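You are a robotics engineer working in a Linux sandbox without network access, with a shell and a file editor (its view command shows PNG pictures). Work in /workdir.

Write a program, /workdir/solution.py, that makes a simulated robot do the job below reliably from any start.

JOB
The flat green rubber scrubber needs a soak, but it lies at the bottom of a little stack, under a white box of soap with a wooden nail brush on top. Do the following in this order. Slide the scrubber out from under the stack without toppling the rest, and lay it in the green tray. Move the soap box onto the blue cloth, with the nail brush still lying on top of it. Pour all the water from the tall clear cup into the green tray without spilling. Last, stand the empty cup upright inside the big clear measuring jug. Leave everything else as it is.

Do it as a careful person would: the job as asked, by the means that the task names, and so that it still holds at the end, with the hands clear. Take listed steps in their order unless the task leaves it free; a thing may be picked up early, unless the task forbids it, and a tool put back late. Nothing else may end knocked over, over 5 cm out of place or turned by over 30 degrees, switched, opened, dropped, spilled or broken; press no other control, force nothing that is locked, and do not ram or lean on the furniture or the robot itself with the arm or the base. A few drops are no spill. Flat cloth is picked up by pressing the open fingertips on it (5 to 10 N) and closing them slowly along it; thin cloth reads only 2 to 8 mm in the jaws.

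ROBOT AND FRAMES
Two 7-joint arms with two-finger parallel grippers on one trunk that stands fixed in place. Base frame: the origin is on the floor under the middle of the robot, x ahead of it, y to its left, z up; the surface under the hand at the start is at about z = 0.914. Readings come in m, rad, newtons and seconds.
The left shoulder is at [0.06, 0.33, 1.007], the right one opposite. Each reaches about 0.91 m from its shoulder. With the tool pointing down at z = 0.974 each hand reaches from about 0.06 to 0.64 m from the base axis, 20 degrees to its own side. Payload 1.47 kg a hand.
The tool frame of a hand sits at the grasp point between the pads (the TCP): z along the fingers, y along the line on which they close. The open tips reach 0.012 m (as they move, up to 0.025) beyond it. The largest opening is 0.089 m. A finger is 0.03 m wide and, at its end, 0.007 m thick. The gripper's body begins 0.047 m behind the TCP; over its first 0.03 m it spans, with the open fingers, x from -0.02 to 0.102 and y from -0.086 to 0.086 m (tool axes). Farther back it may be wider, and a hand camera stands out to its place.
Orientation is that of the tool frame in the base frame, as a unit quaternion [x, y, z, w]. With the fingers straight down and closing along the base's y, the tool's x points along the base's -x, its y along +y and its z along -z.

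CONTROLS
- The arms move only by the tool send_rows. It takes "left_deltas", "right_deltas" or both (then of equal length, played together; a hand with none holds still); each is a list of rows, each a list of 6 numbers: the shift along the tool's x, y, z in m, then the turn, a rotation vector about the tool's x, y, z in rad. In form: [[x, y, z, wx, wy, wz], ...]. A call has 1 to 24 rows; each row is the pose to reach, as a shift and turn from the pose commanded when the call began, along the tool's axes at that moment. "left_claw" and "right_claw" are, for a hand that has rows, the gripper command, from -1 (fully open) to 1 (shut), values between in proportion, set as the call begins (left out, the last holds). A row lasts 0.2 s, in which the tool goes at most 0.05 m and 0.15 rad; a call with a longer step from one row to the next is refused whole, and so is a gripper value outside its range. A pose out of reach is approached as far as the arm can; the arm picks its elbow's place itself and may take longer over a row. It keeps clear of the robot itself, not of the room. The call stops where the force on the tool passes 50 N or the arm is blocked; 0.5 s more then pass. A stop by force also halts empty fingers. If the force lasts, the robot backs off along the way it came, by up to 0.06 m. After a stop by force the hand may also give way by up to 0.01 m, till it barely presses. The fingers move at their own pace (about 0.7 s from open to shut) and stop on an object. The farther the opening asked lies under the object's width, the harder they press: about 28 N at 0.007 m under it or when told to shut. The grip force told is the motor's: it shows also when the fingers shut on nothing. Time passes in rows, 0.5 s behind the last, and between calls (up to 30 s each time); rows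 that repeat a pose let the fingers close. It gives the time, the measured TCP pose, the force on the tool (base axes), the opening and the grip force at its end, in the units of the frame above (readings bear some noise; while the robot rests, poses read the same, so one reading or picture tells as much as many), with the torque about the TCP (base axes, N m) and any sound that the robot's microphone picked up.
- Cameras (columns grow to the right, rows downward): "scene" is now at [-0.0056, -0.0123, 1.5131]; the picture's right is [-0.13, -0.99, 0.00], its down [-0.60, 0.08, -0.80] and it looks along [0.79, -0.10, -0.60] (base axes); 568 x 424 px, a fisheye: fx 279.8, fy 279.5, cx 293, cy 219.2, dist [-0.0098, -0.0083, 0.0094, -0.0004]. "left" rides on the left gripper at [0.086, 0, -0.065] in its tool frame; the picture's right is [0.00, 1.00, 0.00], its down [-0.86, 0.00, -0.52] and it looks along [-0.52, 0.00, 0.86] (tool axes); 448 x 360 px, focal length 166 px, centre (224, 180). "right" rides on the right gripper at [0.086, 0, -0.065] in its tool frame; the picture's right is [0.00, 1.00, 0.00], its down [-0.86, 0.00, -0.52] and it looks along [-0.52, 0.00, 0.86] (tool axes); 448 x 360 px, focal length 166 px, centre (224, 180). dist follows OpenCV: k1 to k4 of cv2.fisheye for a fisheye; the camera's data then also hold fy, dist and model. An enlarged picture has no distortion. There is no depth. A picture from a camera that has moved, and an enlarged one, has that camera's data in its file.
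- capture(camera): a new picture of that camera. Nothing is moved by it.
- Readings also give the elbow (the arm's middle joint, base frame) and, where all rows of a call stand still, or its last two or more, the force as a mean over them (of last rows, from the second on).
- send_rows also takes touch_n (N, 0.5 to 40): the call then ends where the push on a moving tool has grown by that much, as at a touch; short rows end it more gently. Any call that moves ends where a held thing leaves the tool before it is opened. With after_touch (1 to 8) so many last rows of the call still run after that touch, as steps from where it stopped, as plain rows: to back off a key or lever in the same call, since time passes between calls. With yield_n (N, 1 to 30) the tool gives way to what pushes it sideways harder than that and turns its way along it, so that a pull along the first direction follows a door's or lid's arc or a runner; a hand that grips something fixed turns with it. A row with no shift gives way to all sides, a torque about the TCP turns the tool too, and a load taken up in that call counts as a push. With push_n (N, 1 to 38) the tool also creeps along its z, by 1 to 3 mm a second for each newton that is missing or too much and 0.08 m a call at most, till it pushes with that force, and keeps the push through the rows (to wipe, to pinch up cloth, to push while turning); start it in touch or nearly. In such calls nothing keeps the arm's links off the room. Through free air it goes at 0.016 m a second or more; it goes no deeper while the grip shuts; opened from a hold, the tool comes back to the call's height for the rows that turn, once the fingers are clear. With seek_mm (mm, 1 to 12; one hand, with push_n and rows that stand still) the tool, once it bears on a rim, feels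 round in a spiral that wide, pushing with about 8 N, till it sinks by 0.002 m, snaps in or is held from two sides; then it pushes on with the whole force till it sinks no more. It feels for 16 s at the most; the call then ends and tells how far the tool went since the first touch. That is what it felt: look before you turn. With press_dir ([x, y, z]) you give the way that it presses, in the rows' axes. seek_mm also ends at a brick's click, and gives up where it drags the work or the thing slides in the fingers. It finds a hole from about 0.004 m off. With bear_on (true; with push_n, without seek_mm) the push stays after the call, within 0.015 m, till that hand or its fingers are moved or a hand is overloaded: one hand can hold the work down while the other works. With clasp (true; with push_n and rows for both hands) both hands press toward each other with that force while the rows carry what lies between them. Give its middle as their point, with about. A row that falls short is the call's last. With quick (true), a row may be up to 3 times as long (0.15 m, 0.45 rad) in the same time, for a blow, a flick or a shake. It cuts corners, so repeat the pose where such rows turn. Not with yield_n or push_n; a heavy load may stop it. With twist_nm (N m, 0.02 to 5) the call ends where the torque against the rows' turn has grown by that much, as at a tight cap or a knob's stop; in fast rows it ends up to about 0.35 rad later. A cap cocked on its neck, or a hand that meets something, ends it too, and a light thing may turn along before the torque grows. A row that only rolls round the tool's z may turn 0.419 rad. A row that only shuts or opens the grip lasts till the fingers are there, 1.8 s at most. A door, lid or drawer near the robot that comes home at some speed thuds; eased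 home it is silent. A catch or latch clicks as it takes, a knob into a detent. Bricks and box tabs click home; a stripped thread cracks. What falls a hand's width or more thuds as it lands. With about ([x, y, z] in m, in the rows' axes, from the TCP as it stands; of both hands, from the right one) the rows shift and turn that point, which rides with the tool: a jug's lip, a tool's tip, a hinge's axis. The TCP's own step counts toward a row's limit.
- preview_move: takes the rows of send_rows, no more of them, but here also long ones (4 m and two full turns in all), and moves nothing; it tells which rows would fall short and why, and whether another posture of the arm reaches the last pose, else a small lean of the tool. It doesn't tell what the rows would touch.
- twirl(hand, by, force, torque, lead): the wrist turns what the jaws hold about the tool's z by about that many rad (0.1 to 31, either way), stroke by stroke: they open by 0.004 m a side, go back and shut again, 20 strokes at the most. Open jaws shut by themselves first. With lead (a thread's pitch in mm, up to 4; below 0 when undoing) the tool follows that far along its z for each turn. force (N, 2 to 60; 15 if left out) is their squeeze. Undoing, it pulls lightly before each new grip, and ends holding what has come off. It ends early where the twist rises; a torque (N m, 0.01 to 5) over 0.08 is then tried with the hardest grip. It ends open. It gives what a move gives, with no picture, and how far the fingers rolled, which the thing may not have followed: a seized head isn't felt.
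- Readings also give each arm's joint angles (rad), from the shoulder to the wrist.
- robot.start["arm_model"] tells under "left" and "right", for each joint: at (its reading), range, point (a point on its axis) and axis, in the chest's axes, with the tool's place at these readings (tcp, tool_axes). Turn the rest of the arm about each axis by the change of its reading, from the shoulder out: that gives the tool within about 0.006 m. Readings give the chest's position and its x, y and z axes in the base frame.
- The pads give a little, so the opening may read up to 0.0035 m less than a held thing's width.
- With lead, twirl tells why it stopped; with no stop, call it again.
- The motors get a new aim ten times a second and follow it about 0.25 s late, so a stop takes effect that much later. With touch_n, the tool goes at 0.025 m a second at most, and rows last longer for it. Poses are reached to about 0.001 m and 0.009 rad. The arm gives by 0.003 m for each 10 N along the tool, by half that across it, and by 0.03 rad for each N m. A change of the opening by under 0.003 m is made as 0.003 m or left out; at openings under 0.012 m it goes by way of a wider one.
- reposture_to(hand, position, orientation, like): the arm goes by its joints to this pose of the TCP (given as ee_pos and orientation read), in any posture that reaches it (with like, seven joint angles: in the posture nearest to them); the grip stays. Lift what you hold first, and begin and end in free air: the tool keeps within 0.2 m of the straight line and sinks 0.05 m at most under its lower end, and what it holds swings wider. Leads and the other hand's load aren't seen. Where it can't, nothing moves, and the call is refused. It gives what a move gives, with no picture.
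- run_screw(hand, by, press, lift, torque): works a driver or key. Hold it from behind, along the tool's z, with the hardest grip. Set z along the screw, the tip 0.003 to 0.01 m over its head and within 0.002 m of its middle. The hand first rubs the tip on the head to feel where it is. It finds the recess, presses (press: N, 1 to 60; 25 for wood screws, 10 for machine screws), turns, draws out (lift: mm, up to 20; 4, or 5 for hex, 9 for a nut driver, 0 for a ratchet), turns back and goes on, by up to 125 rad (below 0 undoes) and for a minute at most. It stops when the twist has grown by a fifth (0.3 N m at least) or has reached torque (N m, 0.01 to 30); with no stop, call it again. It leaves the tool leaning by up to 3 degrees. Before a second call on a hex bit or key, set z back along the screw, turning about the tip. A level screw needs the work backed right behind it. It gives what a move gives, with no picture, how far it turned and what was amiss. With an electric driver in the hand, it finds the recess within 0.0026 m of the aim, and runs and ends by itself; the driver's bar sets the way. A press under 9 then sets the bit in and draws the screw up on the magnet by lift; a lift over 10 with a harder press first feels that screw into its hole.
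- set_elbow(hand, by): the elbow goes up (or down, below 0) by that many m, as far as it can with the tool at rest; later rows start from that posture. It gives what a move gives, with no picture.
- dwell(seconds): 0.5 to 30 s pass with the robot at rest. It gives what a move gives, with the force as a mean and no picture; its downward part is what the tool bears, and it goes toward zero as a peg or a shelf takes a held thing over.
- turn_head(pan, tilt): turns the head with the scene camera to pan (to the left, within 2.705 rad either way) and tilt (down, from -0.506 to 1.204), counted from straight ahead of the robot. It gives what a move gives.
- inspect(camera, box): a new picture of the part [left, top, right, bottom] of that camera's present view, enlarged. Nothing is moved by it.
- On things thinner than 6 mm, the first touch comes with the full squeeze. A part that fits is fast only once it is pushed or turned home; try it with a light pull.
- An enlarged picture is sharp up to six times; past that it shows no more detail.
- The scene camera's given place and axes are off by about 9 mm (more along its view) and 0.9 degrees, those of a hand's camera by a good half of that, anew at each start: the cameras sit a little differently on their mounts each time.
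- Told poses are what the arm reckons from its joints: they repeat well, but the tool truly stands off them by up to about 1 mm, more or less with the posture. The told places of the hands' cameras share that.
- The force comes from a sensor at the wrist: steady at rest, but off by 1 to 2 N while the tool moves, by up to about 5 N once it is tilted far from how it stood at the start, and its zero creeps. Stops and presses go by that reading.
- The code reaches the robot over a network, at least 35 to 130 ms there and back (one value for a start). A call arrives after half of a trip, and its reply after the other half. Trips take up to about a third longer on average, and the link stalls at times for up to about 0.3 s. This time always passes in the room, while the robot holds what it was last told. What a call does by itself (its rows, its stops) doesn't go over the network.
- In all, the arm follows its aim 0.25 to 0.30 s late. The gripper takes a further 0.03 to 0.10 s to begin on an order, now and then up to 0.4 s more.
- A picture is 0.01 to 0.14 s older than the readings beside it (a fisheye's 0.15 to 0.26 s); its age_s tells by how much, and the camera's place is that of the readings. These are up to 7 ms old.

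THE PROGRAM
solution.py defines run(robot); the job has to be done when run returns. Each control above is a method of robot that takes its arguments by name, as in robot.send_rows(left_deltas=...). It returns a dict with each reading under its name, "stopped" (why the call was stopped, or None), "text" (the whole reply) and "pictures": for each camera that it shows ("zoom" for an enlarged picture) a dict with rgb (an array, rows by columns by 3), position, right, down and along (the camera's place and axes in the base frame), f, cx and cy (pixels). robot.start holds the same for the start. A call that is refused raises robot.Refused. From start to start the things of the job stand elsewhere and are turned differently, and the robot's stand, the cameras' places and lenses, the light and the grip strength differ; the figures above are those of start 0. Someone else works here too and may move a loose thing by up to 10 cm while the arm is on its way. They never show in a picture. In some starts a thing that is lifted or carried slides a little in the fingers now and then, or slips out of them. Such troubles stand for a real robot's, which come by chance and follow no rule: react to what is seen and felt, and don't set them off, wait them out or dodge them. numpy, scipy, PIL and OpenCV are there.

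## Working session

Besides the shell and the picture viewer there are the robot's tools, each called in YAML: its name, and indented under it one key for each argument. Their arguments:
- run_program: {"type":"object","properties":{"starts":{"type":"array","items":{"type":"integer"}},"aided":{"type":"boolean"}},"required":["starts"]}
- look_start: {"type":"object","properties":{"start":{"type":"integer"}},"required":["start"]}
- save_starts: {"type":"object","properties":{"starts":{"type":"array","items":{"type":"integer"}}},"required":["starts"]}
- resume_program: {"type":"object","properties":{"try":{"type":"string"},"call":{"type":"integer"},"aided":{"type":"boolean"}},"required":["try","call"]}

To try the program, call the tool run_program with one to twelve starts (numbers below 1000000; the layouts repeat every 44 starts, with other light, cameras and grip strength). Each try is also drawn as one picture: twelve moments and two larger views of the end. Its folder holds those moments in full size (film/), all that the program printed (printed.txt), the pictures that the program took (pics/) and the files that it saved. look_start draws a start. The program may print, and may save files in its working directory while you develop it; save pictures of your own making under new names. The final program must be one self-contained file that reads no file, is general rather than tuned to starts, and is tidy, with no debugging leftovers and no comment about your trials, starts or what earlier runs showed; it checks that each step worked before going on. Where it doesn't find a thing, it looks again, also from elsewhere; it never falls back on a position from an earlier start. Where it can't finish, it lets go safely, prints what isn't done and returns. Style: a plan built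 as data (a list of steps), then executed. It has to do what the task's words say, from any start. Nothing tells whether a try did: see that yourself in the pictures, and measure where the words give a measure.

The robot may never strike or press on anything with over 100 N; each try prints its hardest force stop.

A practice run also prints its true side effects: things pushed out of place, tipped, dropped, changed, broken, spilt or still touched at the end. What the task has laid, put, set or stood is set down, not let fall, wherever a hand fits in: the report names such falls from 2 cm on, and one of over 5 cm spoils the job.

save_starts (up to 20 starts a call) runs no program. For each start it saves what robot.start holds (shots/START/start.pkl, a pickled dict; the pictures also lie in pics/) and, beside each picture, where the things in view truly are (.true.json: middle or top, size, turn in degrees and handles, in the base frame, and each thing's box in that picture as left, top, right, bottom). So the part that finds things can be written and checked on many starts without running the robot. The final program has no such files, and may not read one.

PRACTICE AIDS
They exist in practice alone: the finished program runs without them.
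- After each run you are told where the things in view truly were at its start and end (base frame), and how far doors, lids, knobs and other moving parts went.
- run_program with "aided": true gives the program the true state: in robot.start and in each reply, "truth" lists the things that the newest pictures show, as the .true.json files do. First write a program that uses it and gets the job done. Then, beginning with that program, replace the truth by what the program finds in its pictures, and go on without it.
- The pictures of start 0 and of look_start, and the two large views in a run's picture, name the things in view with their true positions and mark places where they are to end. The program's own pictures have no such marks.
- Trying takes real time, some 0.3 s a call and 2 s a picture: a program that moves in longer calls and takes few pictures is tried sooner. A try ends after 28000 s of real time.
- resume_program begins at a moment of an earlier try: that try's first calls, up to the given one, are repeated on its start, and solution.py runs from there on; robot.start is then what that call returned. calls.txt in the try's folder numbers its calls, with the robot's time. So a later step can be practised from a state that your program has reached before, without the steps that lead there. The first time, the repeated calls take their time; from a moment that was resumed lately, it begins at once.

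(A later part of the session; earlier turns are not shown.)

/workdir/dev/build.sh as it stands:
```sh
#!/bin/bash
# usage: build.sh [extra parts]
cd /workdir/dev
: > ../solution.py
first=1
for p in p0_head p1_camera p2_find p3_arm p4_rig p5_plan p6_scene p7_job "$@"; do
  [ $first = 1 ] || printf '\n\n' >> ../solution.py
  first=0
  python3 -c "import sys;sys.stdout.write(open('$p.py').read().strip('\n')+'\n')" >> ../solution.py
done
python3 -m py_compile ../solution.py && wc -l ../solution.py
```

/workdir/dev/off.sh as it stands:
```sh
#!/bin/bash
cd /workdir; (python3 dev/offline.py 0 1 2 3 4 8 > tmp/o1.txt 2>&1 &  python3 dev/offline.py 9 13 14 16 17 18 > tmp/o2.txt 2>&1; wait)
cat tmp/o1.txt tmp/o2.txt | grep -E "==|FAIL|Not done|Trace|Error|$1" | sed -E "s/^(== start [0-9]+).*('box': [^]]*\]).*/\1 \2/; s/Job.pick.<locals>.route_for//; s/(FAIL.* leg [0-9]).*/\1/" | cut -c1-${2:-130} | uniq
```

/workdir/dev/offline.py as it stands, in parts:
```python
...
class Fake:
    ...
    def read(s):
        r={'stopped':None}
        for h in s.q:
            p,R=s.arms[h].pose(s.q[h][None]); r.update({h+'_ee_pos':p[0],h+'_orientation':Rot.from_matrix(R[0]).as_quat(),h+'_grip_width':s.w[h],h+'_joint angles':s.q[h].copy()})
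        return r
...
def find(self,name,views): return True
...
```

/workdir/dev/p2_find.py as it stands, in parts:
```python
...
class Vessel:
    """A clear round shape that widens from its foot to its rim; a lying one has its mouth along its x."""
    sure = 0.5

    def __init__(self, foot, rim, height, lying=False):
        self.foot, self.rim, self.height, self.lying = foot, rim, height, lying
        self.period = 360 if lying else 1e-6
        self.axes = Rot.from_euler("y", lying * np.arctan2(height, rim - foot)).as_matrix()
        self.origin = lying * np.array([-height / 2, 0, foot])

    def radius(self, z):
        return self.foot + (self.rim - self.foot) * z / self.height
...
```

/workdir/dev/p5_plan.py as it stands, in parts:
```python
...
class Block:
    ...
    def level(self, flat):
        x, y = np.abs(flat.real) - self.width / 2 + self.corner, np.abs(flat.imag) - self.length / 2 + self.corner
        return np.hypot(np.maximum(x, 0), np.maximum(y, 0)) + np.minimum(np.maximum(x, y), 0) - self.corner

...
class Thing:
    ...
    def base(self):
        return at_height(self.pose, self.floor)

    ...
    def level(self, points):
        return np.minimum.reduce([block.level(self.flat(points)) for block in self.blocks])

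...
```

```bash
cd /workdir; cat dev/p6_scene.py dev/p7_job.py
```

```text
PORTABLE = ("scrubber", "box", "cup")
FALLEN = ("fallen cup",)


class Scene:
    """Where the things of the job are. The white box is told by the brush that lies on it."""

    def __init__(self, rig):
        self.rig = rig
        self.things = {
            "box": Thing(BRUSH_ON_BOX, (Block(0.092, 0.062, 0.034, 0.003), Block(0.095, 0.036, 0.068, 0.012)), floor=COUNTER + 0.013),
            "scrubber": Thing(SCRUBBER, (Block(0.081, 0.098, 0.014, 0.035),), deck=0.013, wanted=0.01),
            "tray": Thing(TRAY, (Block(0.2, 0.15, 0.04, 0.014, hollow=True),), deck=0.004),
            "cloth": Thing(CLOTH, (Block(0.265, 0.265, 0.005, 0.004),), deck=0.005),
            "jug": Thing(JUG, (Block(0.12, 0.12, JUG.height, 0.06, hollow=True),), deck=0.004, wanted=0.03),
            "cup": Thing(CUP, (Block(0.073, 0.073, CUP.height, 0.0365),), wanted=0.035),
            "fallen cup": Thing(FALLEN_CUP, (Block(0.073, CUP.height, 0.07, 0.004),), wanted=0.01)}
        self.holds = {}
        self.seen = set()
        self.clutter = Clutter(np.ones((1, 1)))
        self.front_edge = None

    def overview(self):
        return [self.rig.look("scene", np.array([0.51, y, COUNTER])) for y in (0.5, 0.16, -0.16, -0.5)]

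    def roam(self):
        """Views of the counter from both hands, each from three places."""
        views = []
        for hand, side in HANDS.items():
            for eye, heading in (((0.53, 0.45, 1.27), 40), ((0.49, 0.3, 1.32), 0), ((0.53, 0.12, 1.27), -40)):
                rot = tool(side * heading, 60)
                self.rig.move(hand, np.multiply(eye, (1, side, 1)) - rot @ HAND_CAMERA, rot)
                views.append(self.rig.look(hand))
            self.rig.move(hand, *home(hand))
        return views

    def survey(self):
        """Trues the cameras up against each other, and maps the counter's edge and what else lies on it."""
        views = self.roam() + self.overview()
        mounts, misfit = calibrate(views)
        if misfit > 0.0005:
            raise Trouble("the cameras do not agree")
        self.rig.mounts = mounts
        self.refresh(views[-4:])
        plan, bare = grid(*FLOOR_PLAN), bare_counter(views) > 0
        self.front_edge = plan[np.argmax(bare.mean(1) > 0.2), 0, 0]
        bare |= plan[..., 0] < self.front_edge + 0.04
        for thing in self.known().values():
            bare |= thing.level(plan) < 0.045
        taken = cv2.morphologyEx((~bare).astype(np.uint8), cv2.MORPH_OPEN, np.ones((11, 11)))
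        self.clutter = Clutter(cv2.distanceTransform(1 - taken, cv2.DIST_L2, 5) * FLOOR_PLAN[2])

    def known(self):
        """The things that have been found, with those in a hand moved to where it has them."""
        for hand, hold in self.holds.items():
            pos, rot = self.rig.aims[hand]
            foot, ahead = pos + rot @ hold.foot, rot @ hold.axes[:, 0]
            self.things[hold.name].pose = np.array([*foot[:2], np.degrees(np.arctan2(ahead[1], ahead[0]))])
            self.things[hold.name].floor = foot[2]
        return {name: thing for name, thing in self.things.items() if thing.pose is not None}

    def bodies(self):
        """All that an arm is to keep clear of; the jug's handle may stand off it in any direction."""
        bodies = {**self.known(), "clutter": self.clutter}
        if "jug" in bodies:
            bodies["handle"] = replace(bodies["jug"], blocks=(Block(0.2, 0.2, 0.135, 0.1),), soft=True, wanted=0.04)
        return bodies

    def floor_at(self, name, point):
        decks = [thing.deck for other, thing in self.known().items() if other != name and thing.level(point) < 0]
        return COUNTER + max(decks, default=0)

    def middle(self):
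        """A place that both hands reach well."""
        return np.array([self.front_edge + 0.15, -0.12])

    def free_spots(self, name, near):
        """A few bare places for a thing, the best first."""
        spots = grid((self.front_edge + 0.08, 0.62), (-0.44, 0.6), 0.04).reshape(-1, 3)
        room = np.min([body.level(spots) for other, body in self.bodies().items() if other != name], 0)
        costs = np.linalg.norm(spots[:, :2] - near[:2], axis=1) + 3 * np.maximum(0.09 - room, 0)
        return [spots[i] for i in np.argsort(costs) if room[i] > 0.055][:5]

    def find(self, name, views):
        """Looks for a thing near where it was, then all over the counter; tells whether it was found."""
        thing, known = self.things[name], self.known()
        opaque = {"box", *(hold.name for hold in self.holds.values())} & set(known) - {name}
        views = [view.without(*(known[other].corners() for other in opaque)) for view in views]
        areas = [((0.56, 0, 0), (0.3, 0.72, 0))]
        if thing.pose is not None:
            areas.insert(0, (thing.pose, (0.12, 0.12, 0)))
        for middle, spans in areas:
            places = around(middle, spans, (0.01, 0.01, 1))
            if name.endswith("cup") and "jug" in known:
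                places = places[known["jug"].level(places) > 0.02]
            pose, quality = thing.look.search(views, thing.floor, places)
            if quality > thing.look.sure:
                before = 0 if thing.pose is None else thing.pose[2]
                thing.pose = np.array([*pose[:2], before + wrap(pose[2] - before, thing.look.period)])
                return True
        return False

    def refresh(self, views=None):
        views = views or self.overview()
        for name in FALLEN:
            self.things[name].pose = None
        self.seen = {name for name in self.things if name not in FALLEN and self.find(name, views)}
        for name in self.seen.intersection(PORTABLE):
            if "scrubber" in self.seen or name != "box":
                self.things[name].floor = self.floor_at(name, self.things[name].base())

    def require(self, *names):
        """The things named; those that the head did not see are looked for from the hands too."""
        missing = [name for name in names if name not in self.seen]
        views = self.roam() + self.overview() if missing else []
        for name in missing:
            if not self.find(name, views):
                raise Trouble(f"the {name} is not to be seen")
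            self.seen.add(name)
        return [self.things[name] for name in names]

    def glance(self, hand, point, radius):
        """A view from a parked hand that is turned toward a point for the while."""
        pos, rot = home(hand)
        bearing = np.degrees(np.arctan2(point[1] - pos[1], point[0] - pos[0]))
        self.rig.move(hand, pos, turn_z(np.clip(bearing, -60, 60) if apart(point, pos) > 0.15 else 0) @ rot)
        view = self.rig.look(hand, point, radius)
        self.rig.move(hand, pos, rot)
        return view

    def sight(self, hand, name):
        """Looks at a thing closely, with the other hand's help if need be; tells how far it has moved."""
        thing = self.things[name]
        before, corners = thing.pose, thing.corners()
        middle = (corners.min(0) + corners.max(0)) / 2
        radius = np.linalg.norm(corners - middle, axis=1).max()
        views = [self.rig.look(hand, middle, radius + 0.03), self.rig.look("scene", middle, radius + 0.09)]
        other = other_than(hand)
        if not (self.find(name, views)
                or self.rig.parked(other) and self.find(name, [*views, self.glance(other, middle, radius + 0.09)])):
            raise Trouble(f"the {name} is no longer to be seen")
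        return apart(thing.pose, before) + 0.025 * np.radians(abs(thing.pose[2] - before[2]))

    def search_fallen(self, name):
        """Looks for a thing that may have fallen over near where it was last; tells whether it was found."""
        fallen = self.things[f"fallen {name}"]
        fallen.pose, self.things[name].pose = self.things[name].pose, None
        if not self.find(f"fallen {name}", self.overview()):
            fallen.pose = None
        return fallen.pose is not None
UNDERFOOT = ("room", "clutter", "cloth", "scrubber")
CARRY = COUNTER + 0.08
SLACK = 0.04
ATTEMPTS = 6


def pads_at(point, rot, width):
    """The tool pose with the middle of the fingertips over a point and their lowest corner at its height."""
    return point + UP * 0.015 * abs(rot[2, 0]) - tip_reach(width) * rot[:, 2], rot


def box_by_its_sides(box, end, pitch):
    return pads_at(box.spot(0, -0.018 * end, 0.003), tool(box.pose[2] + 90 * end, pitch), 0.061)


def box_from_above(box, end, pitch):
    """The pads on both sides of the box's middle, as far down as the brush under the palm allows."""
    rot = tool(box.pose[2] + 90 * end, pitch)
    return at_height(box.base() - tip_reach(0.061) * rot[:, 2], box.floor + 0.072 - (rot @ PALM_EDGE)[2]), rot


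def scrubber_by_its_end(scrubber, skew, pitch):
    return pads_at(scrubber.spot(-0.034, 0.002, 0.003), tool(scrubber.pose[2] + 180 + skew, pitch), 0.072)


def scrubber_by_its_middle(scrubber, side, pitch):
    return pads_at(scrubber.spot(-0.0094, -0.0062, 0.0025), tool(scrubber.pose[2] + 65 + 90 * side, pitch), 0.06)


def cup_by_its_waist(cup, heading, pitch):
    rot = tool(heading, pitch)
    return cup.spot(0, 0, 0.085) - 0.008 * rot[:, 2], rot


def cup_by_its_rim(cup, heading, pitch):
    rot = tool(heading, pitch)
    return cup.spot(0, 0, CUP.height) + 0.02 * rot[:, 2], rot


def fallen_cup_by_its_waist(cup, pitch, roll):
    """Pitch and roll are those that the tool will have once the cup stands again."""
    foot, axes = cup.frame()
    rot = axes @ tool(0, pitch) @ turn_z(roll)
    return foot + 0.085 * axes[:, 2] - 0.008 * rot[:, 2], rot


def costs(*choices):
    """All combinations of these choices, each of which maps values to costs, with their summed costs."""
    return {values: sum(choice[value] for choice, value in zip(choices, values)) for values in itertools.product(*choices)}


def near(best, spread, step, cost=0.2):
    """Angles about the best one, at a cost that grows to the sides."""
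    return {best + off: cost * abs(off) / spread for off in np.arange(-spread, spread + 1, step)}


@dataclass(frozen=True)
class Grasp:
    """A way to take hold of a thing: the tool pose for each option, and the openings that show a good grip."""
    name: str
    pose_for: Callable
    options: dict
    widths: tuple
    lean: float = 0.0


HOLD_BOX = Grasp("box", box_by_its_sides, costs({-1: 0, 1: 0}, {42: 0, 37: 0.3, 48: 0.5}), (0.057, 0.065))
PINCH_SCRUBBER = Grasp("scrubber", scrubber_by_its_end, costs({5: 0, 10: 0.3}, {95: 0, 100: 0.3}), (0.062, 0.082), lean=0.03)
LIFT_SCRUBBER = Grasp("scrubber", scrubber_by_its_middle, costs({-1: 0, 1: 0}, near(90, 10, 10)), (0.056, 0.068))
LIFT_BOX = Grasp("box", box_from_above, costs({-1: 0, 1: 0}, {90: 0, 83: 0.1, 76: 0.35}), (0.057, 0.065))
LIFT_CUP = Grasp("cup", cup_by_its_waist, costs(near(0, 100, 20, 0.1), {20: 0, 14: 0.1}), (0.063, 0.071))
HANG_CUP = Grasp("cup", cup_by_its_rim, costs(near(0, 60, 30, 0.1), {85: 0, 75: 0.15, 65: 0.4}), (0.068, 0.077))
LIFT_FALLEN_CUP = Grasp("fallen cup", fallen_cup_by_its_waist, {(20, 0): 0, (8, 0): 0.1, (35, 0): 0.1, (36, 180): 0.3}, (0.062, 0.072))


def transfer(hold, thing, foot, yaw, height=CARRY, touching=UNDERFOOT):
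    """Up, across and down."""
    return [hold.leg(at_height(thing.pose, height), thing.pose[2], UNDERFOOT), hold.leg(at_height(foot, height), yaw),
            hold.leg(foot, yaw, touching)]


def tipped(hold, tray, yaw, roll):
    """The cup rolled about the tool's axis, with its lip over the middle of the tray and as low as is safe."""
    upright = turn_z(yaw) @ hold.axes.T
    axis, side = upright @ turn_z(roll) @ hold.axes[:, 2], np.sign(roll) * upright[:, 1]
    height = np.interp(np.degrees(np.arccos(min(axis[2], 1))), (0, 45, 70, 90, 110), (0.235, 0.18, 0.122, 0.094, 0.08))
    lip = tray.spot(0, 0, height) - 0.008 * side
    return hold.leg(lip - CUP.rim * unit(axis * axis[2] - UP + 0.001 * side) - CUP.height * axis, yaw, roll=roll)


class Job:
    """The steps of the job and the skills that they share."""

    def __init__(self, robot):
        self.rig = Rig(robot)
        self.scene = Scene(self.rig)
        self.planner = Planner(self.rig)
        self.poured = self.cup_lowered = False

    def pick(self, hands, grasp, onward=lambda hold: [], goals={(): 0}):
        """Takes hold of a thing in a way that suits the route onward, with the first of these hands that can."""
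        rig, scene, thing = self.rig, self.scene, self.scene.things[grasp.name]

        def route_for(option, goal):
            pos, rot = grasp.pose_for(thing, *option)
            hover = pos - 0.08 * rot[:, 2] + grasp.lean * rot[:, 0]
            hold = Hold(grasp.name, thing, pos, rot, np.mean(grasp.widths))
            return [Leg(rig.high_over(hand, hover, rot), rot), Leg(hover, rot), Leg(pos, rot, (grasp.name, *UNDERFOOT)), *onward(hold, *goal)]

        for hand in hands:
            try:
                key, posture = self.planner.choose(hand, route_for, costs(grasp.options, goals), scene.bodies(), swing=True)
                break
            except NoWay:
                if hand == hands[-1]:
                    raise
        high = route_for(*key)[0]
        rig.swing(hand, high.pos, high.rot, posture)
        for part, pace, guard in ((0, 0.03, None), (0.35, 0.006, 4), (0.7, 0.006, 4), (1, 0.004, 4)):
            if scene.sight(hand, grasp.name) > 0.012:
                raise Trouble(f"the {grasp.name} has been moved")
            _, hover, goal, *_ = route_for(*key)
            rig.move(hand, hover.pos + part * (goal.pos - hover.pos), goal.rot, pace, guard)
        width = rig.grip(hand, grasp.widths[0] - 0.008)
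        if not grasp.widths[0] < width < grasp.widths[1]:
            raise Trouble(f"the {hand} hand did not get hold of the {grasp.name}")
        scene.holds[hand] = Hold(grasp.name, thing, *rig.aims[hand], width)
        return hand

    def still_holds(self, hand):
        return hand in self.scene.holds and abs(self.rig.width(hand) - self.scene.holds[hand].width) < 0.006

    def bring(self, hand, leg, pace=0.02, guard=None):
        self.rig.move(hand, leg.pos, leg.rot, pace, guard)
        if not self.still_holds(hand):
            raise Trouble(f"the {leg.hold.name} has slipped")

    def carry(self, hand, onward, goals, target=None, legs=-1):
        """Brings what is held over its goal, following the target if that is moved; gives the goal chosen."""
        route_for = partial(onward, self.scene.holds[hand])
        for _ in range(ATTEMPTS):
            goal = self.planner.choose(hand, route_for, goals, self.scene.bodies())[0]
            for leg in route_for(*goal)[:legs]:
                self.bring(hand, leg)
            if target is None or self.scene.sight(hand, target) < 0.012:
                return goal
        raise Trouble(f"the {target} does not stay in place")

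    def place(self, hand, onward, goals, target=None, margin=0.016):
        goal = self.carry(hand, onward, goals, target)
        *_, above, down = onward(self.scene.holds[hand], *goal)
        self.bring(hand, above)
        self.bring(hand, replace(down, pos=down.pos + SLACK * UP), 0.006, guard=4)
        self.set_down(hand, SLACK, margin)

    def set_down(self, hand, height, margin):
        """Lowers what is held through about this height until it rests, and lets go."""
        if not self.rig.lower(hand, height + SLACK):
            raise Trouble(f"there is nothing under the {self.scene.holds[hand].name}")
        self.let_go(hand, self.rig.width(hand) + margin)
        self.withdraw(hand)

    def let_go(self, hand, opening=WIDEST):
        self.scene.known()
        hold = self.scene.holds.pop(hand, None)
        if hold:
            thing = self.scene.things[hold.name]
            thing.floor = self.scene.floor_at(hold.name, thing.base())
        if self.rig.width(hand) < opening - 0.003:
            self.rig.grip(hand, opening)

    def put_aside(self, hand, wish=None):
        """Stands what is held on a bare part of the counter."""
        name = self.scene.holds[hand].name
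        thing = self.scene.known()[name]
        spots = self.scene.free_spots(name, thing.pose if wish is None else wish)
        goals = costs({index: 0.1 * index for index in range(len(spots))}, near(thing.pose[2], 100, 20, 0.1))
        self.place(hand, lambda hold, index, yaw: transfer(hold, thing, spots[index], yaw), goals)

    def withdraw(self, hand):
        """Draws an empty hand back and up, and parks it."""
        pos, rot = self.rig.aims[hand]

        def route_for(back, radius):
            clear = pos - back * rot[:, 2]
            return [Leg(clear, rot), Leg(self.rig.high_over(hand, clear, rot, radius), rot)]

        if pos[2] < HIGH - 0.005:
            options = costs({0.08: 0, 0.05: 0.01, 0.0: 0.02}, {0.6: 0, 0.52: 0.01, 0.42: 0.05})
            option = self.planner.choose(hand, route_for, options, self.scene.bodies(), strict=False)[0]
            for leg, pace in zip(route_for(*option), (0.015, 0.04)):
                self.rig.move(hand, leg.pos, leg.rot, pace)
        self.let_go(hand)
        self.rig.go_home(hand)

    def clear_hands(self):
        """Sets down whatever is still held and parks both hands."""
        for hand in sorted(HANDS, key=lambda hand: -HANDS[hand] * self.rig.pose(hand)[0][1]):
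            if self.still_holds(hand):
                self.put_aside(hand)
            self.let_go(hand)
            self.withdraw(hand)

    def give_up(self):
        """Lowers what is still held onto whatever lies under it, and lets go."""
        for hand in list(self.scene.holds):
            if self.still_holds(hand):
                self.rig.lower(hand, self.rig.aims[hand][0][2] - COUNTER)
            self.let_go(hand)
            self.withdraw(hand)

    def survey(self):
        self.rig.face_counter()
        self.clear_hands()
        self.scene.survey()

    def surveyed(self):
        return self.scene.front_edge is not None

    def slide_scrubber(self):
        """The left hand takes the weight of the box, so that it stays behind while the right hand pulls."""
        box, scrubber = self.scene.require("box", "scrubber")
        self.pick(("left",), HOLD_BOX)
        hold, height = self.scene.holds["left"], box.floor + 0.003
        self.scene.sight("left", "scrubber")
        self.bring("left", hold.leg(at_height(box.pose, height), box.pose[2]), 0.002)
        yaw = box.pose[2] + wrap(scrubber.pose[2] - 12 - box.pose[2], 180)
        try:
            self.ease_box(0.031, height, yaw)
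            self.pull_scrubber()
            self.ease_box(0.11, height, yaw)
        except Trouble:
            self.let_go("right")
            self.withdraw("right")
            if self.still_holds("left"):
                self.scene.sight("left", "scrubber")
                if not self.scrubber_is_clear():
                    self.bring("left", hold.leg(at_height(scrubber.spot(0.009, -0.006, 0), height), yaw + 12), 0.005)
                self.set_down("left", height - COUNTER, 0.016)
            raise
        self.set_down("left", height - COUNTER, 0.016)

    def ease_box(self, distance, height, yaw):
        """Moves the held box back along the scrubber until their middles are at least this far apart."""
        things = self.scene.known()
        box, scrubber = things["box"], things["scrubber"]
        back = max(distance - scrubber.flat(box.base()).real, 0)
        foot = at_height(box.pose, height) + turn_z(scrubber.pose[2]) @ [back, 0, 0]
        self.bring("left", self.scene.holds["left"].leg(foot, yaw), 0.004, guard=6)

    def pull_scrubber(self):
        things = self.scene.known()
        box, scrubber = things["box"], things["scrubber"]

        def pull(hold, veer):
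            way = turn_z(scrubber.pose[2] + veer) @ [-1, 0, 0]
            room = (scrubber.pose[0] - self.scene.front_edge - 0.05) / max(-way[0], 0.01)
            length = np.clip(0.12 - scrubber.flat(box.base()).real, 0, max(room, 0))
            return [hold.leg(scrubber.base() + length * way, scrubber.pose[2], (*UNDERFOOT, "box"))]

        veers = costs(near(0, 20, 20, 0.3))
        self.pick(("right",), PINCH_SCRUBBER, pull, veers)
        route_for = partial(pull, self.scene.holds["right"])
        veer = self.planner.choose("right", route_for, veers, self.scene.bodies(), strict=False)[0]
        self.bring("right", route_for(*veer)[0], 0.005, guard=12)
        self.let_go("right")
        self.withdraw("right")

    def scrubber_is_clear(self):
        things = self.scene.known()
        return things["box"].level(things["scrubber"].corners()).min() > 0.005

    def scrubber_is_out(self):
        self.scene.require("box", "scrubber")
        return self.scrubber_is_clear()

    def lay_scrubber(self):
        scrubber, tray = self.scene.require("scrubber", "tray")

        def onward(hold, yaw):
            return transfer(hold, scrubber, tray.spot(0, 0, tray.deck), yaw)

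        goals = costs(near(scrubber.pose[2], 90, 30))
        self.place(self.pick(self.hands_for(scrubber), LIFT_SCRUBBER, onward, goals), onward, goals, "tray")

    def scrubber_in_tray(self):
        scrubber, tray = self.scene.require("scrubber", "tray")
        return tray.level(scrubber.corners()).max() < 0.003

    def move_box(self):
        """Where no hand reaches both the box and the cloth, one hand first brings the box nearer to the other."""
        box, cloth = self.scene.require("box", "cloth")

        def onward(hold, yaw, short):
            return transfer(hold, box, cloth.spot(0, 0, cloth.deck) - [*short, 0], yaw)

        goals = costs(near(box.pose[2], 120, 30, 0.1), {(0, 0): 0, (0.025, 0): 0.1, (0.05, 0): 0.3, (0.05, 0.035): 0.5})
        try:
            hand = self.pick(("left", "right"), LIFT_BOX, onward, goals)
        except NoWay:
            self.put_aside(self.pick(self.hands_for(box), LIFT_BOX), self.scene.middle())
        else:
            self.place(hand, onward, goals, "cloth")

    def box_on_cloth(self):
        box, cloth = self.scene.require("box", "cloth")
        return cloth.level(box.corners()).max() < -0.01

    def pour(self):
        cup, tray = self.scene.require("cup", "tray")

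        def onward(hold, yaw, sense):
            return [hold.leg(at_height(cup.pose, CARRY), cup.pose[2], UNDERFOOT),
                    *(tipped(hold, tray, yaw, sense * roll) for roll in (0.1, 45, 75, 100, 125))]

        goals = costs(near(cup.pose[2], 100, 25, 0.1), {1: 0, -1: 0})
        hand = self.pick(self.hands_for(cup), LIFT_CUP, onward, goals)
        yaw, sense = self.carry(hand, onward, goals, "tray", legs=2)
        if self.tip(hand, yaw, sense) < 0.3:
            self.tip(hand, yaw, sense)
        self.poured = self.still_holds(hand)
        self.put_aside(hand, self.scene.middle())

    def tip(self, hand, yaw, sense):
        """Turns the cup mouth down over the tray, lets it drain and rights it; tells how much weight it lost."""
        before = self.rig.weight(hand)
        for rolls, pause in ((np.r_[0.1:60:5, 60:125.1:2], 4), (np.r_[120:0:-7, 0.1], 0.5)):
            legs = [tipped(self.scene.holds[hand], self.scene.things["tray"], yaw, sense * roll) for roll in rolls]
            self.rig.sweep(hand, [(leg.pos, leg.rot, 0.045) for leg in legs])
            self.rig.call("dwell", seconds=pause)
        return before - self.rig.weight(hand)

    def cup_is_empty(self):
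        return self.poured

    def right_cup(self):
        """Lifts the fallen cup, turns it upright over a bare place and stands it there."""
        cup = self.scene.things["fallen cup"]
        spots = self.scene.free_spots("fallen cup", self.scene.middle())

        def onward(hold, index, turn):
            spot, yaw = spots[index], cup.pose[2] + turn
            raised = cup.frame()[0] + CARRY * UP - COUNTER * UP
            return [hold.leg(raised, cup.pose[2], UNDERFOOT, FALLEN_CUP.axes),
                    hold.leg(at_height(spot, HIGH - 0.08) - turn_z(yaw) @ [0.085, 0, 0], yaw, tilt=FALLEN_CUP.axes),
                    hold.leg(at_height(spot, CARRY), yaw), hold.leg(spot, yaw, UNDERFOOT)]

        goals = costs({index: 0.1 * index for index in range(len(spots))}, near(0, 175, 35, 0.1))
        hand = self.pick(self.hands_for(cup), LIFT_FALLEN_CUP, onward, goals)
        self.scene.holds[hand].name, self.scene.things["fallen cup"] = "cup", replace(cup, pose=None)
        self.place(hand, onward, goals)

    def stand_cup(self):
        if "cup" not in self.scene.seen and self.scene.search_fallen("cup"):
            return self.right_cup()
        cup, jug = self.scene.require("cup", "jug")

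        def onward(hold, yaw):
            return transfer(hold, cup, jug.spot(0, 0, jug.deck), yaw, COUNTER + JUG.height + SLACK + 0.005, (*UNDERFOOT, "jug", "handle"))

        goals = costs(near(cup.pose[2], 90, 30, 0.1))
        self.place(self.pick(self.hands_for(jug), HANG_CUP, onward, goals), onward, goals, "jug", margin=0.008)
        self.cup_lowered = True

    def cup_in_jug(self):
        """The cup stands nowhere else, and it was felt to reach the jug's floor or its rim shows inside the jug."""
        jug, = self.scene.require("jug")
        views = [self.rig.look(camera, jug.spot(0, 0, JUG.height), 0.09) for camera in ("scene", self.hands_for(jug)[0])]
        rim = CUP.rim_strength(views, jug.floor + jug.deck, around(jug.pose, (0.02, 0.02, 0), (0.001, 0.001, 1)))
        return "cup" not in self.scene.seen and (self.cup_lowered or rim > 0.9)

    @staticmethod
    def hands_for(thing):
        return sorted(HANDS, key=lambda hand: -HANDS[hand] * thing.pose[1])


@dataclass(frozen=True)
class Step:
    name: str
    act: Callable
    done: Callable


PLAN = [
    Step("look over the counter", Job.survey, Job.surveyed),
    Step("slide the scrubber out from under the stack", Job.slide_scrubber, Job.scrubber_is_out),
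    Step("lay the scrubber in the tray", Job.lay_scrubber, Job.scrubber_in_tray),
    Step("move the soap box with the brush onto the cloth", Job.move_box, Job.box_on_cloth),
    Step("pour the water into the tray", Job.pour, Job.cup_is_empty),
    Step("stand the cup in the jug", Job.stand_cup, Job.cup_in_jug),
]


def attempt(job, action, name):
    """Tells whether an action ran through without trouble and without answering False."""
    try:
        return action(job) in (None, True)
    except Trouble as trouble:
        print(f"{name}: {trouble}")
        return False


def carry_out(job, step):
    """Tries a step until it is seen to be done; each try ends with the hands clear and a fresh look."""
    for _ in range(ATTEMPTS):
        attempt(job, step.act, step.name)
        if not any(attempt(job, Job.clear_hands, step.name) for _ in range(ATTEMPTS)):
            break
        job.scene.refresh()
        if attempt(job, step.done, step.name):
            return True
    return False


def run(robot):
    job = Job(robot)
    for index, step in enumerate(PLAN):
        if not carry_out(job, step):
            attempt(job, Job.give_up, step.name)
            print("Not done: " + "; ".join(later.name for later in PLAN[index:]))
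            return
    print("The job is done.")
```

```bash
cd /workdir; cat dev/log.py dev/r1.py dev/lg.sh; dev/build.sh log; time dev/off.sh 'xxxx'
```

```text
import pickle, time, json, traceback
_LOG = open("log.txt", "w", buffering=1)
_N = {"call": 0, "find": 0, "view": 0}
_NAMES = {'silicone scrubber': 'scrubber', 'soap box': 'soap', 'nail brush': 'box', 'peg tray': 'tray', 'face cloth': 'cloth', 'tall plastic cup': 'cup', 'jug': 'jug'}
_TRUTH = {}; _PREV = {}
def _log(*a): print(*a, file=_LOG)
def _r(v, n=3): return np.round(np.asarray(v, float), n).tolist()
_call = Rig.call
def _call2(self, control, **k):
    _N["call"] += 1
    r = _call(self, control, **k)
    for t in r.get("truth", []) or []:
        n = _NAMES.get(t["name"])
        if n and not (n == "tray" and "centre" not in t):
            v = np.array([*t.get("centre", t.get("top")), t.get("yaw", 0) + 90, t.get("tilt", 0)], float)
            held = n in [h.name for h in _JOB.scene.holds.values()] or (n == "soap" and "box" in [h.name for h in _JOB.scene.holds.values()])
            if n in _TRUTH and np.abs(v - _TRUTH[n])[:3].max() > 0.004 and not held: _log(f"  ~~ truth {n} {_r(_TRUTH[n])} -> {_r(v)}")
            _TRUTH[n] = v
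            for hh, hold in _JOB.scene.holds.items():
                if {"box": "soap"}.get(hold.name, hold.name) == n and control != "reposture_to":
                    p_, R_ = self.pose(hh); rel = (v[:3] - p_) @ R_
                    if not hasattr(hold, "rel"): hold.rel = (_PREV.get(n, v)[:3] - _PREV.get(hh, self.pose(hh))[0]) @ _PREV.get(hh, self.pose(hh))[1]
                    if np.linalg.norm(rel - hold.rel) > 0.005: _log(f"  ~~ slid {n} by {_r((rel - hold.rel) @ R_.T)} tilt {v[4]} at z {v[2]} call {_N['call']}"); hold.rel = rel
    _PREV.update(_TRUTH); _PREV.update({h: self.pose(h) for h in HANDS})
    if control not in ("inspect", "capture") and not (control == "dwell" and k["seconds"] == 0.5):
        hs = [h for h in HANDS if h + "_deltas" in k or k.get("hand") == h] or [h for h in _JOB.scene.holds]
        _log(f"{_N['call']} t={r.get('time')} {control}", *[f"{h} {len(k.get(h + '_deltas', []))}r at {_r(r[h + '_ee_pos'], 4)} F{r[h + '_force']} w={r[h + '_grip_width']} q={_r(r[h + '_joint angles'], 2)}" for h in hs], (r.get("stopped") or "")[:110], *[l for l in r.get("text", "").split("\n") if "sound" in l or "heard" in l])
    return r
Rig.call = _call2
_look = Rig.look
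def _look2(self, *a, **k):
    v = _look(self, *a, **k); _N["view"] += 1; v.number = _N["view"]
    pic = {**v.picture, "rgb": cv2.imencode(".png", np.asarray(v.picture["rgb"])[..., ::-1])[1]}
    pickle.dump({"camera": v.camera, "pic": pic, "mount": self.mounts[v.camera], "free": cv2.imencode(".png", (v.free * 255).astype(np.uint8))[1]}, open(f"v{v.number:03}.pkl", "wb"))
    return v
Rig.look = _look2
_Q = []
for _cls in (Prism, Vessel):
    def _wrap(f):
        def g(self, *a):
            r = f(self, *a); _Q.append(r); return r
        return g
    _cls.search = _wrap(_cls.search)
_find = Scene.find
def _find2(self, name, views):
    _Q.clear(); t0 = time.time(); th = self.things[name]; self.known()
    before = {n: (None if t.pose is None else t.pose.copy(), t.floor) for n, t in self.things.items()}
    ok = _find(self, name, views); T = _TRUTH.get(name.replace('fallen ', ''))
    err = "" if T is None else f"err {_r((_Q[-1][0][:2] - T[:2]) * 1000, 1)} {wrap(_Q[-1][0][2] - T[3], th.look.period) if name in ('box', 'scrubber', 'tray') else 0:.1f}"
    _log(f"  find {name} v{[v.number for v in views]} {'ok' if ok else 'NOT FOUND'} {_r(_Q[-1][0])} q={[round(q[1], 2) for q in _Q]} {err} {time.time() - t0:.1f}s")
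    with open("finds.pkl", "ab") as f: pickle.dump({"name": name, "views": [v.number for v in views], "before": before, "held": [h.name for h in self.holds.values()], "truth": dict(_TRUTH), "got": list(_Q)}, f)
    return ok
Scene.find = _find2
_choose = Planner.choose
def _choose2(self, hand, route_for, options, bodies, swing=False, strict=True):
    t = time.time(); name = getattr(route_for, '__qualname__', None) or route_for.func.__qualname__
    try: key, q = _choose(self, hand, route_for, options, bodies, swing, strict)
    except Trouble:
        least, keys, index = self.last; _log('  PLANFAIL', hand, name, 'leg', index, {k: f'{(v > 0).mean():.2f}/{v.max():.3f}' for k, v in least.items() if (v <= 0).any()}); raise
    least, keys, best, cost, n, qe = self.last
    wanted = {"reach": 0.0015, "range": 0.3, "stretch": 0.4, "pace": 0.25, 'room': .025, 'other arm': .03, **{k: b.wanted for k, b in bodies.items()}}
    _log(f'  plan {hand} {name.split(".")[1]} {json.dumps(key, default=lambda v: round(float(v), 2))} c={cost:.2f} {n}/{len(keys)} {time.time() - t:.1f}s', {k: round(float(v[best]), 3) for k, v in least.items() if v[best] < wanted[k] * .8}, 'qend', _r(qe, 2))
    return key, q
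Planner.choose = _choose2
_rim = Vessel.rim_strength
def _rim2(self, views, *a):
    _log("  rim", [(v.number, round(float(_rim(self, [v], *a)), 2)) for v in views]); return _rim(self, views, *a)
Vessel.rim_strength = _rim2
_cal = calibrate
def calibrate(views):
    r = _cal(views); _log("  calibrate", r[1], {k: _r(v, 4) for k, v in r[0].items()}); return r
_init = Job.__init__
def _init2(self, robot):
    global _JOB; _JOB = self
    if robot.start.get("time", 1) > 0:
        st = {**robot.start, **robot.dwell(seconds=0.5)}; st["pictures"] = {h: robot.capture(camera=h)["pictures"][h] for h in HANDS}; robot.start = st
    _init(self, robot)
Job.__init__ = _init2
_tinit = Trouble.__init__
def _tinit2(self, *a):
    _log("  !! TROUBLE", *a); _tinit(self, *a)
Trouble.__init__ = _tinit2
_carry_out = carry_out
def carry_out(job, step):
    _log("== STEP", step.name); r = _carry_out(job, step)
    if job.scene.front_edge is not None and step is PLAN[0]:
        _log("  edge", job.scene.front_edge); cv2.imwrite("clutter.png", np.clip(job.scene.clutter.gaps * 2500, 0, 255).astype(np.uint8)[::-1, ::-1])
    return r
PLAN = [PLAN[0], PLAN[-1]]
ATTEMPTS = 1
def _deep(cup, heading, pitch):
    rot = tool(heading, pitch)
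    return cup.spot(0, 0, CUP.height) + 0.03 * rot[:, 2], rot
HANG_CUP = replace(HANG_CUP, pose_for=_deep)
def _stand(self):
    cup, jug = self.scene.require("cup", "jug")
    def onward(hold, yaw):
        return [hold.leg(at_height(cup.pose, COUNTER + JUG.height + 0.025), cup.pose[2], UNDERFOOT), hold.leg(at_height(jug.pose, COUNTER + JUG.height + 0.025), yaw)]
    goals = costs(near(cup.pose[2], 90, 30, 0.1))
    hand = self.pick(self.hands_for(jug), HANG_CUP, onward, goals)
    self.rig.call("dwell", seconds=0.6)
    self.carry(hand, onward, goals, "jug")
    self.cup_lowered = True
PLAN[1] = replace(PLAN[1], act=_stand)
def run(robot):
    job = Job(robot); job.survey()
    attempt(job, _stand, "x"); job.rig.call("dwell", seconds=0.6)
#!/bin/bash
# lg.sh run pattern-from [lines]
sed -n "/$2/,\$p" /workdir/runs/$1/log.txt | grep -v -E "find .* v\[[0-9]+, [0-9]+, [0-9]+, [0-9]+\] ok" | sed -E 's/ q=\[[^]]*, [^]]*, [^]]*\]//; s/ qend.*//; s/send_rows //; s/([0-9]\.[0-9]{4})[0-9]+/\1/g; s/stopped in row/STOP/; s/the force on the tool changed.*/touch/' | cut -c1-170 | head -${3:-60}
1613 ../solution.py
== start 0 'box': [0.51, -0.16, 0.0]
Traceback (most recent call last):
AttributeError: 'NoneType' object has no attribute 'project'
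== start 9 'box': [0.51, -0.2, 0.0]
   FAIL left  leg 3
Traceback (most recent call last):
AttributeError: 'NoneType' object has no attribute 'project'
real	0m23.383s
user	0m34.676s
sys	0m8.628s
```

```bash
cd /workdir; cat dev/offline.py; tail -12 tmp/o1.txt
```

```text
"""dry run of the plan on the arm model: python3 dev/offline.py starts..."""
import sys,json,pickle,time,glob,os
exec(''.join(open(f'/workdir/dev/{p}.py').read()+'\n\n' for p in 'p0_head p1_camera p2_find p3_arm p4_rig p5_plan p6_scene p7_job'.split()))
NAMES={'silicone scrubber':'scrubber','soap box':'box','peg tray':'tray','face cloth':'cloth','tall plastic cup':'cup','jug':'jug'}
def layout(s):
    T=[]
    for f in glob.glob(f'/workdir/shots/{s}/pics/*.true.json'): T+=json.load(open(f))['things']
    if os.path.exists(f'/workdir/runs/009_start{s}/truth.pkl'): T+=pickle.load(open(f'/workdir/runs/009_start{s}/truth.pkl','rb'))
    o={}; socks=[]
    for t in T:
        k=NAMES.get(t['name'])
        if k: o[k]=np.array([*t.get('centre',t.get('top'))[:2],0 if k in('cup','jug','cloth') else wrap(t.get('yaw',0)+90,180)])
        if 'sock' in t['name']: socks.append(t['centre'])
    return o,socks
class Fake:
    class Refused(Exception): pass
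    def __init__(s,st):
        s.arms={h:Arm(st['arm_model'][h],np.array(st['chest position'])) for h in HANDS}; s.q={h:np.array(st[h+'_joint angles']) for h in HANDS}; s.w={h:WIDEST for h in HANDS}; s.start={**st,**s.read()}; s.start['pictures']=st['pictures']; s.f=-3
    def read(s):
        r={'stopped':None}
        for h in s.q:
            p,R=s.arms[h].pose(s.q[h][None]); r.update({h+'_ee_pos':p[0],h+'_orientation':Rot.from_matrix(R[0]).as_quat(),h+'_grip_width':s.w[h],h+'_joint angles':s.q[h].copy()})
        return r
    def send_rows(s,**k):
        for h in s.q:
            if h+'_claw' in k: s.w[h]=(1-k[h+'_claw'])/2*WIDEST; s.w[h]+=0.012*(s.w[h]<0.063)
            if h+'_deltas' in k:
                p,R=s.arms[h].pose(s.q[h][None]); D=np.array(k[h+'_deltas']); assert len(D)<=24
                E=np.vstack([np.zeros(6),D]); assert np.linalg.norm(np.diff(E[:,:3],axis=0),axis=1).max()<0.05 and (Rot.from_rotvec(E[:-1,3:]).inv()*Rot.from_rotvec(E[1:,3:])).magnitude().max()<0.15
                for row in D:
                    q,e=s.arms[h].track(s.q[h][None],p+R[0]@row[:3],R@Rot.from_rotvec(row[3:]).as_matrix(),4); s.q[h]=q[0]
        return s.read()
    def reposture_to(s,hand,position,orientation,like):
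        s.q[hand]=s.arms[hand].track(np.array([like]),np.array([position]),Rot.from_quat([orientation]).as_matrix(),5)[0][0]; return s.read()
    def dwell(s,**k): return s.read()
def lower(self,hand,depth):
    pos,rot=self.aims[hand]; self.move(hand,pos-UP*(depth-SLACK),rot); return True
Rig.face_counter=lambda s:None
Rig.lower=lower
W=[3]
def weight(self,hand): W[0]-=1; return W[0]
Rig.weight=weight
def survey(self):
    o,socks=CUR
    for k,v in o.items(): self.things[k].pose=v.copy()
    self.front_edge=EDGE; plan=grid(*FLOOR_PLAN); self.clutter=Clutter(np.maximum(np.min([np.linalg.norm(plan[...,:2]-c[:2],axis=2) for c in socks+[[2,2]]],0)-0.045,0))
Scene.survey=survey
def find(self,name,views): return True
Job.cup_in_jug=lambda s:s.cup_lowered; Rig.look=lambda *a:None; Scene.find=find; Scene.overview=lambda s:[1]; Scene.sight=lambda s,h,n:0
_choose=Planner.choose
def choose(self,hand,route_for,options,bodies,swing=False,strict=True):
    t=time.time(); name=getattr(route_for,'__qualname__',None) or route_for.func.__qualname__
    try: key,q=_choose(self,hand,route_for,options,bodies,swing,strict)
    except Trouble:
        least,keys,index=self.last; print('   FAIL',hand,name,'leg',index,{k:f'{(v>0).mean():.2f}/{v.max():.3f}' for k,v in least.items() if (v<=0).any()}); raise
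    least,keys,best,cost,n,qe=self.last
    wanted={"reach": 0.0015, "range": 0.3, "stretch": 0.4, "pace": 0.25,'room':.025,'other arm':.03,**{k:b.wanted for k,b in bodies.items()}}
    if VERB and (swing or VERB>1 or cost>3): print(f'   {hand:5} {name.split(".")[1][:8]:8} {json.dumps(key,default=float)} c={cost:.2f} {n}/{len(keys)} {time.time()-t:.1f}s',{k:round(float(v[best]),3) for k,v in least.items() if v[best]<wanted[k]*.8})
    return key,q
Planner.choose=choose
VERB=int(os.environ.get('V',1))
if __name__=='__main__':
    for s in map(int,sys.argv[1:]):
        CUR=layout(s); print('== start',s,{k:np.round(v,2).tolist() for k,v in CUR[0].items()})
        if len(CUR[0])<6: continue
        EDGE=CUR[0]['box'][0]-0.2
        ATTEMPTS=2; run(Fake(pickle.load(open(f'/workdir/shots/{s}/start.pkl','rb'))))
Traceback (most recent call last):
  File "/workdir/dev/offline.py", line 67, in <module>
    ATTEMPTS=2; run(Fake(pickle.load(open(f'/workdir/shots/{s}/start.pkl','rb'))))
                ~~~^^^^^^^^^^^^^^^^^^^^^^^^^^^^^^^^^^^^^^^^^^^^^^^^^^^^^^^^^^^^^^^
  File "<string>", line 1527, in run
  File "<string>", line 1519, in carry_out
  File "<string>", line 1506, in attempt
  File "<string>", line 1478, in cup_in_jug
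  File "<string>", line 429, in rim_strength
  File "<string>", line 429, in <genexpr>
  File "<string>", line 362, in edge_strength
AttributeError: 'NoneType' object has no attribute 'project'
```

```bash
cd /workdir; sed -i 's/^Job.cup_in_jug=lambda s:s.cup_lowered; /Vessel.rim_strength=lambda *a:0; Job.cup_in_jug=lambda s:s.cup_lowered; /' dev/offline.py
python3 - <<'E'
s=open('/workdir/dev/offline.py').read()
s=s.replace("def find(self,name,views): return True","def find(self,name,views):\n    if name=='cup' and self.things['jug'].level(self.things['cup'].base())<0: return False\n    return True")
open('/workdir/dev/offline.py','w').write(s)
E
time dev/off.sh 'c=[1-9]'
```

```text
== start 0 'box': [0.51, -0.16, 0.0]
   right pick     [[5, 95], [0.0]] c=1.04 40/60 0.1s {'other arm': 0.009, 'box': 0.007}
   left  pick     [[-1, 76], [78.0, [0, 0]]] c=1.03 140/1080 3.1s {'box': 0.006}
== start 1 'box': [0.51, -0.1, 0.0]
   right pick     [[5, 95], [0.0]] c=1.02 47/60 0.2s {'other arm': 0.009, 'box': 0.007}
   FAIL right  leg 4
   FAIL left  leg 4
   FAIL right  leg 4
   FAIL left  leg 4
Not done: stand the cup in the jug
== start 2 'box': [0.56, -0.1, 0.0]
   right pick     [[5, 95], [0.0]] c=1.03 50/60 0.2s {'other arm': 0.009, 'box': 0.007}
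   left  pick     [[-1, 76], [78.0, [0.025, 0]]] c=1.21 59/1080 2.8s {'stretch': 0.287, 'box': 0.006}
== start 3 'box': [0.51, -0.16, 0.0]
   right pick     [[5, 95], [0.0]] c=1.04 40/60 0.1s {'other arm': 0.009, 'box': 0.007}
   left  pick     [[-1, 76], [78.0, [0, 0]]] c=1.08 139/1080 2.8s {'box': 0.006, 'handle': 0.031}
== start 4 'box': [0.56, -0.16, 0.0]
   right pick     [[5, 95], [0.0]] c=1.19 43/60 0.1s {'range': 0.177, 'other arm': 0.009, 'box': 0.007}
   FAIL left  leg 3
   FAIL right  leg 4
   left  pick     [[-1, 76], [78.0, [0.05, 0]]] c=1.33 25/1080 3.9s {'box': 0.006}
== start 8 'box': [0.51, -0.2, 0.0]
   right pick     [[5, 95], [0.0]] c=1.19 31/60 0.1s {'range': 0.177, 'other arm': 0.009, 'box': 0.007}
   FAIL left  leg 3
   right pick     [[1, 76], [-42.0, [0.05, 0]]] c=1.28 77/1080 4.8s {'box': 0.006}
== start 9 'box': [0.51, -0.2, 0.0]
   right pick     [[5, 95], [0.0]] c=1.19 31/60 0.1s {'range': 0.177, 'other arm': 0.009, 'box': 0.007}
   FAIL left  leg 3
   right pick     [[1, 76], [-42.0, [0.05, 0]]] c=1.28 77/1080 5.9s {'box': 0.006}
== start 13 'box': [0.46, -0.16, 0.0]
   right pick     [[5, 95], [0.0]] c=1.02 38/60 0.1s {'other arm': 0.009, 'box': 0.007}
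== start 14 'box': [0.56, -0.1, 0.0]
   right pick     [[5, 95], [0.0]] c=1.03 50/60 0.2s {'other arm': 0.009, 'box': 0.007}
   left  pick     [[-1, 76], [78.0, [0.025, 0]]] c=1.21 58/1080 3.1s {'stretch': 0.287, 'box': 0.006}
== start 16 'box': [0.51, -0.1, 0.0]
   right pick     [[5, 95], [0.0]] c=1.02 47/60 0.2s {'other arm': 0.009, 'box': 0.007}
== start 17 'box': [0.51, -0.16, 0.0]
   right pick     [[5, 95], [0.0]] c=1.04 40/60 0.2s {'other arm': 0.009, 'box': 0.007}
   left  pick     [[-1, 76], [78.0, [0, 0]]] c=1.03 140/1080 3.0s {'box': 0.006}
== start 18 'box': [0.56, -0.16, 0.0]
   right pick     [[5, 100], [0.0]] c=2.96 43/60 0.2s {'range': 0.222, 'other arm': 0.009, 'box': 0.008, 'handle': -0.011}
   FAIL left  leg 3
   FAIL right  leg 4
   right pick     [[1, 90], []] c=1.93 20/30 0.1s {'box': 0.004, 'handle': -0.004}
   left  pick     [[-1, 76], [78.0, [0.05, 0]]] c=1.70 25/1080 3.8s {'box': 0.006, 'handle': 0.016}
real	2m12.212s
user	3m27.400s
sys	0m39.430s
```

```bash
cd /workdir; cat > dev/r2.py <<'E'
PLAN = [PLAN[0], PLAN[-1]]
E
sed -i 's/        self.foot, self.rim, self.height, self.lying = foot, rim, height, lying/&\n        self.sure = 0.56 if lying else 0.5/' dev/p2_find.py
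python3 - <<'E'
s=open('/workdir/dev/p2_find.py').read()
s=s.replace('''mouth along its x."""
    sure = 0.5
''','''mouth along its x."""
''')
open('/workdir/dev/p2_find.py','w').write(s)
E
sed -n '/^class Vessel/,/def radius/p' dev/p2_find.py; dev/build.sh log r2; ls runs | tail -12; tail -5 runs/014_start16/calls.txt; sed -n '274,279p' runs/014_start16/calls.txt | cut -c1-150
```

```text
class Vessel:
    """A clear round shape that widens from its foot to its rim; a lying one has its mouth along its x."""

    def __init__(self, foot, rim, height, lying=False):
        self.foot, self.rim, self.height, self.lying = foot, rim, height, lying
        self.sure = 0.56 if lying else 0.5
        self.period = 360 if lying else 1e-6
        self.axes = Rot.from_euler("y", lying * np.arctan2(height, rim - foot)).as_matrix()
        self.origin = lying * np.array([-height / 2, 0, foot])

    def radius(self, z):
1616 ../solution.py
013_start4
013_start8
014_start13
014_start14
014_start16
014_start18
014_start4
014_start9
015_start16
016_start18
017_start16
018_start18
422 763.5 s inspect
423 770.6 s inspect
424 770.8 s inspect
425 771.0 s inspect
426 771.2 s inspect
274 524.7 s send_rows
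275 525.8 s dwell
276 527.4 s reposture_to
277 528.6 s dwell
278 528.7 s inspect
279 528.9 s inspect
```

resume_program:
  try: "014_start16"
  call: 276
  aided: true

```text
start 16: the program ran to its end; ended at 945 s after 245 calls; force stops 0; side effects: rinse cup tipped; picture: runs/019_start16/film.png
truly, at the start (base frame, m): silicone scrubber middle [0.5, -0.099, 0.921], turned -90.0 degrees; peg tray top [0.4, 0.203, 0.918], turned 80.0 degrees; soap box middle [0.509, -0.105, 0.944], turned -90.0 degrees; face cloth middle [0.731, 0.128, 0.917], its own corners [[0.596, 0.266, 0.918], [0.593, 0.004, 0.917], [0.858, -0.004, 0.916], [0.862, 0.259, 0.919]], 100% lying open; tall plastic cup middle [0.402, 0.537, 0.987], turned 169.0 degrees; peg tray middle [0.4, 0.203, 0.934], turned 80.0 degrees; jug top [0.404, -0.442, 0.918], turned 72.0 degrees; nail brush middle [0.509, -0.105, 0.978], turned -90.0 degrees
truly, at the end (base frame, m): silicone scrubber middle [0.4, 0.203, 0.925], turned -89.0 degrees; peg tray top [0.4, 0.203, 0.918], turned 80.0 degrees; soap box middle [0.708, 0.128, 0.936], turned -44.0 degrees; face cloth middle [0.731, 0.128, 0.917], its own corners [[0.596, 0.266, 0.918], [0.593, 0.004, 0.917], [0.858, -0.004, 0.916], [0.862, 0.259, 0.919]], 100% lying open; tall plastic cup middle [0.552, -0.12, 0.946], turned 86.0 degrees; peg tray middle [0.4, 0.203, 0.934], turned 80.0 degrees; jug top [0.404, -0.442, 0.918], turned 72.0 degrees; measuring jug middle [0.409, -0.428, 0.986], turned 72.0 degrees; worn sponge middle [0.624, -0.455, 0.925]; sponge middle [0.66, 0.45, 0.93]; sink stopper middle [0.62, 0.33, 0.928], turned -90.0 degrees; striped sport socks middle [0.653, -0.222, 0.941]; powder scoop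 middle [0.77, -0.4, 0.935], turned -10.0 degrees; scrubbing brush middle [0.79, 0.433, 0.956], turned -82.0 degrees
truly, parts that move: top drawer slides from 0 (shut) to 420 (open) mm: 0 at the start, 0 to 0 on the way, 0 at the end; kitchen scale tare button slides from 0 (shut) to 2 (open) mm: -0 at the start, -0 to -0 on the way, -0 at the end; tumble dryer program dial turns from 0 (shut) to 315 (open) degrees: 0 at the start, 0 to 0 on the way, 0 at the end
stand the cup in the jug: the cup is not to be seen
stand the cup in the jug: the cup is not to be seen
stand the cup in the jug: the cup is not to be seen
stand the cup in the jug: the cup is not to be seen
stand the cup in the jug: the cup is not to be seen
stand the cup in the jug: the cup is not to be seen
Not done: stand the cup in the jug
```

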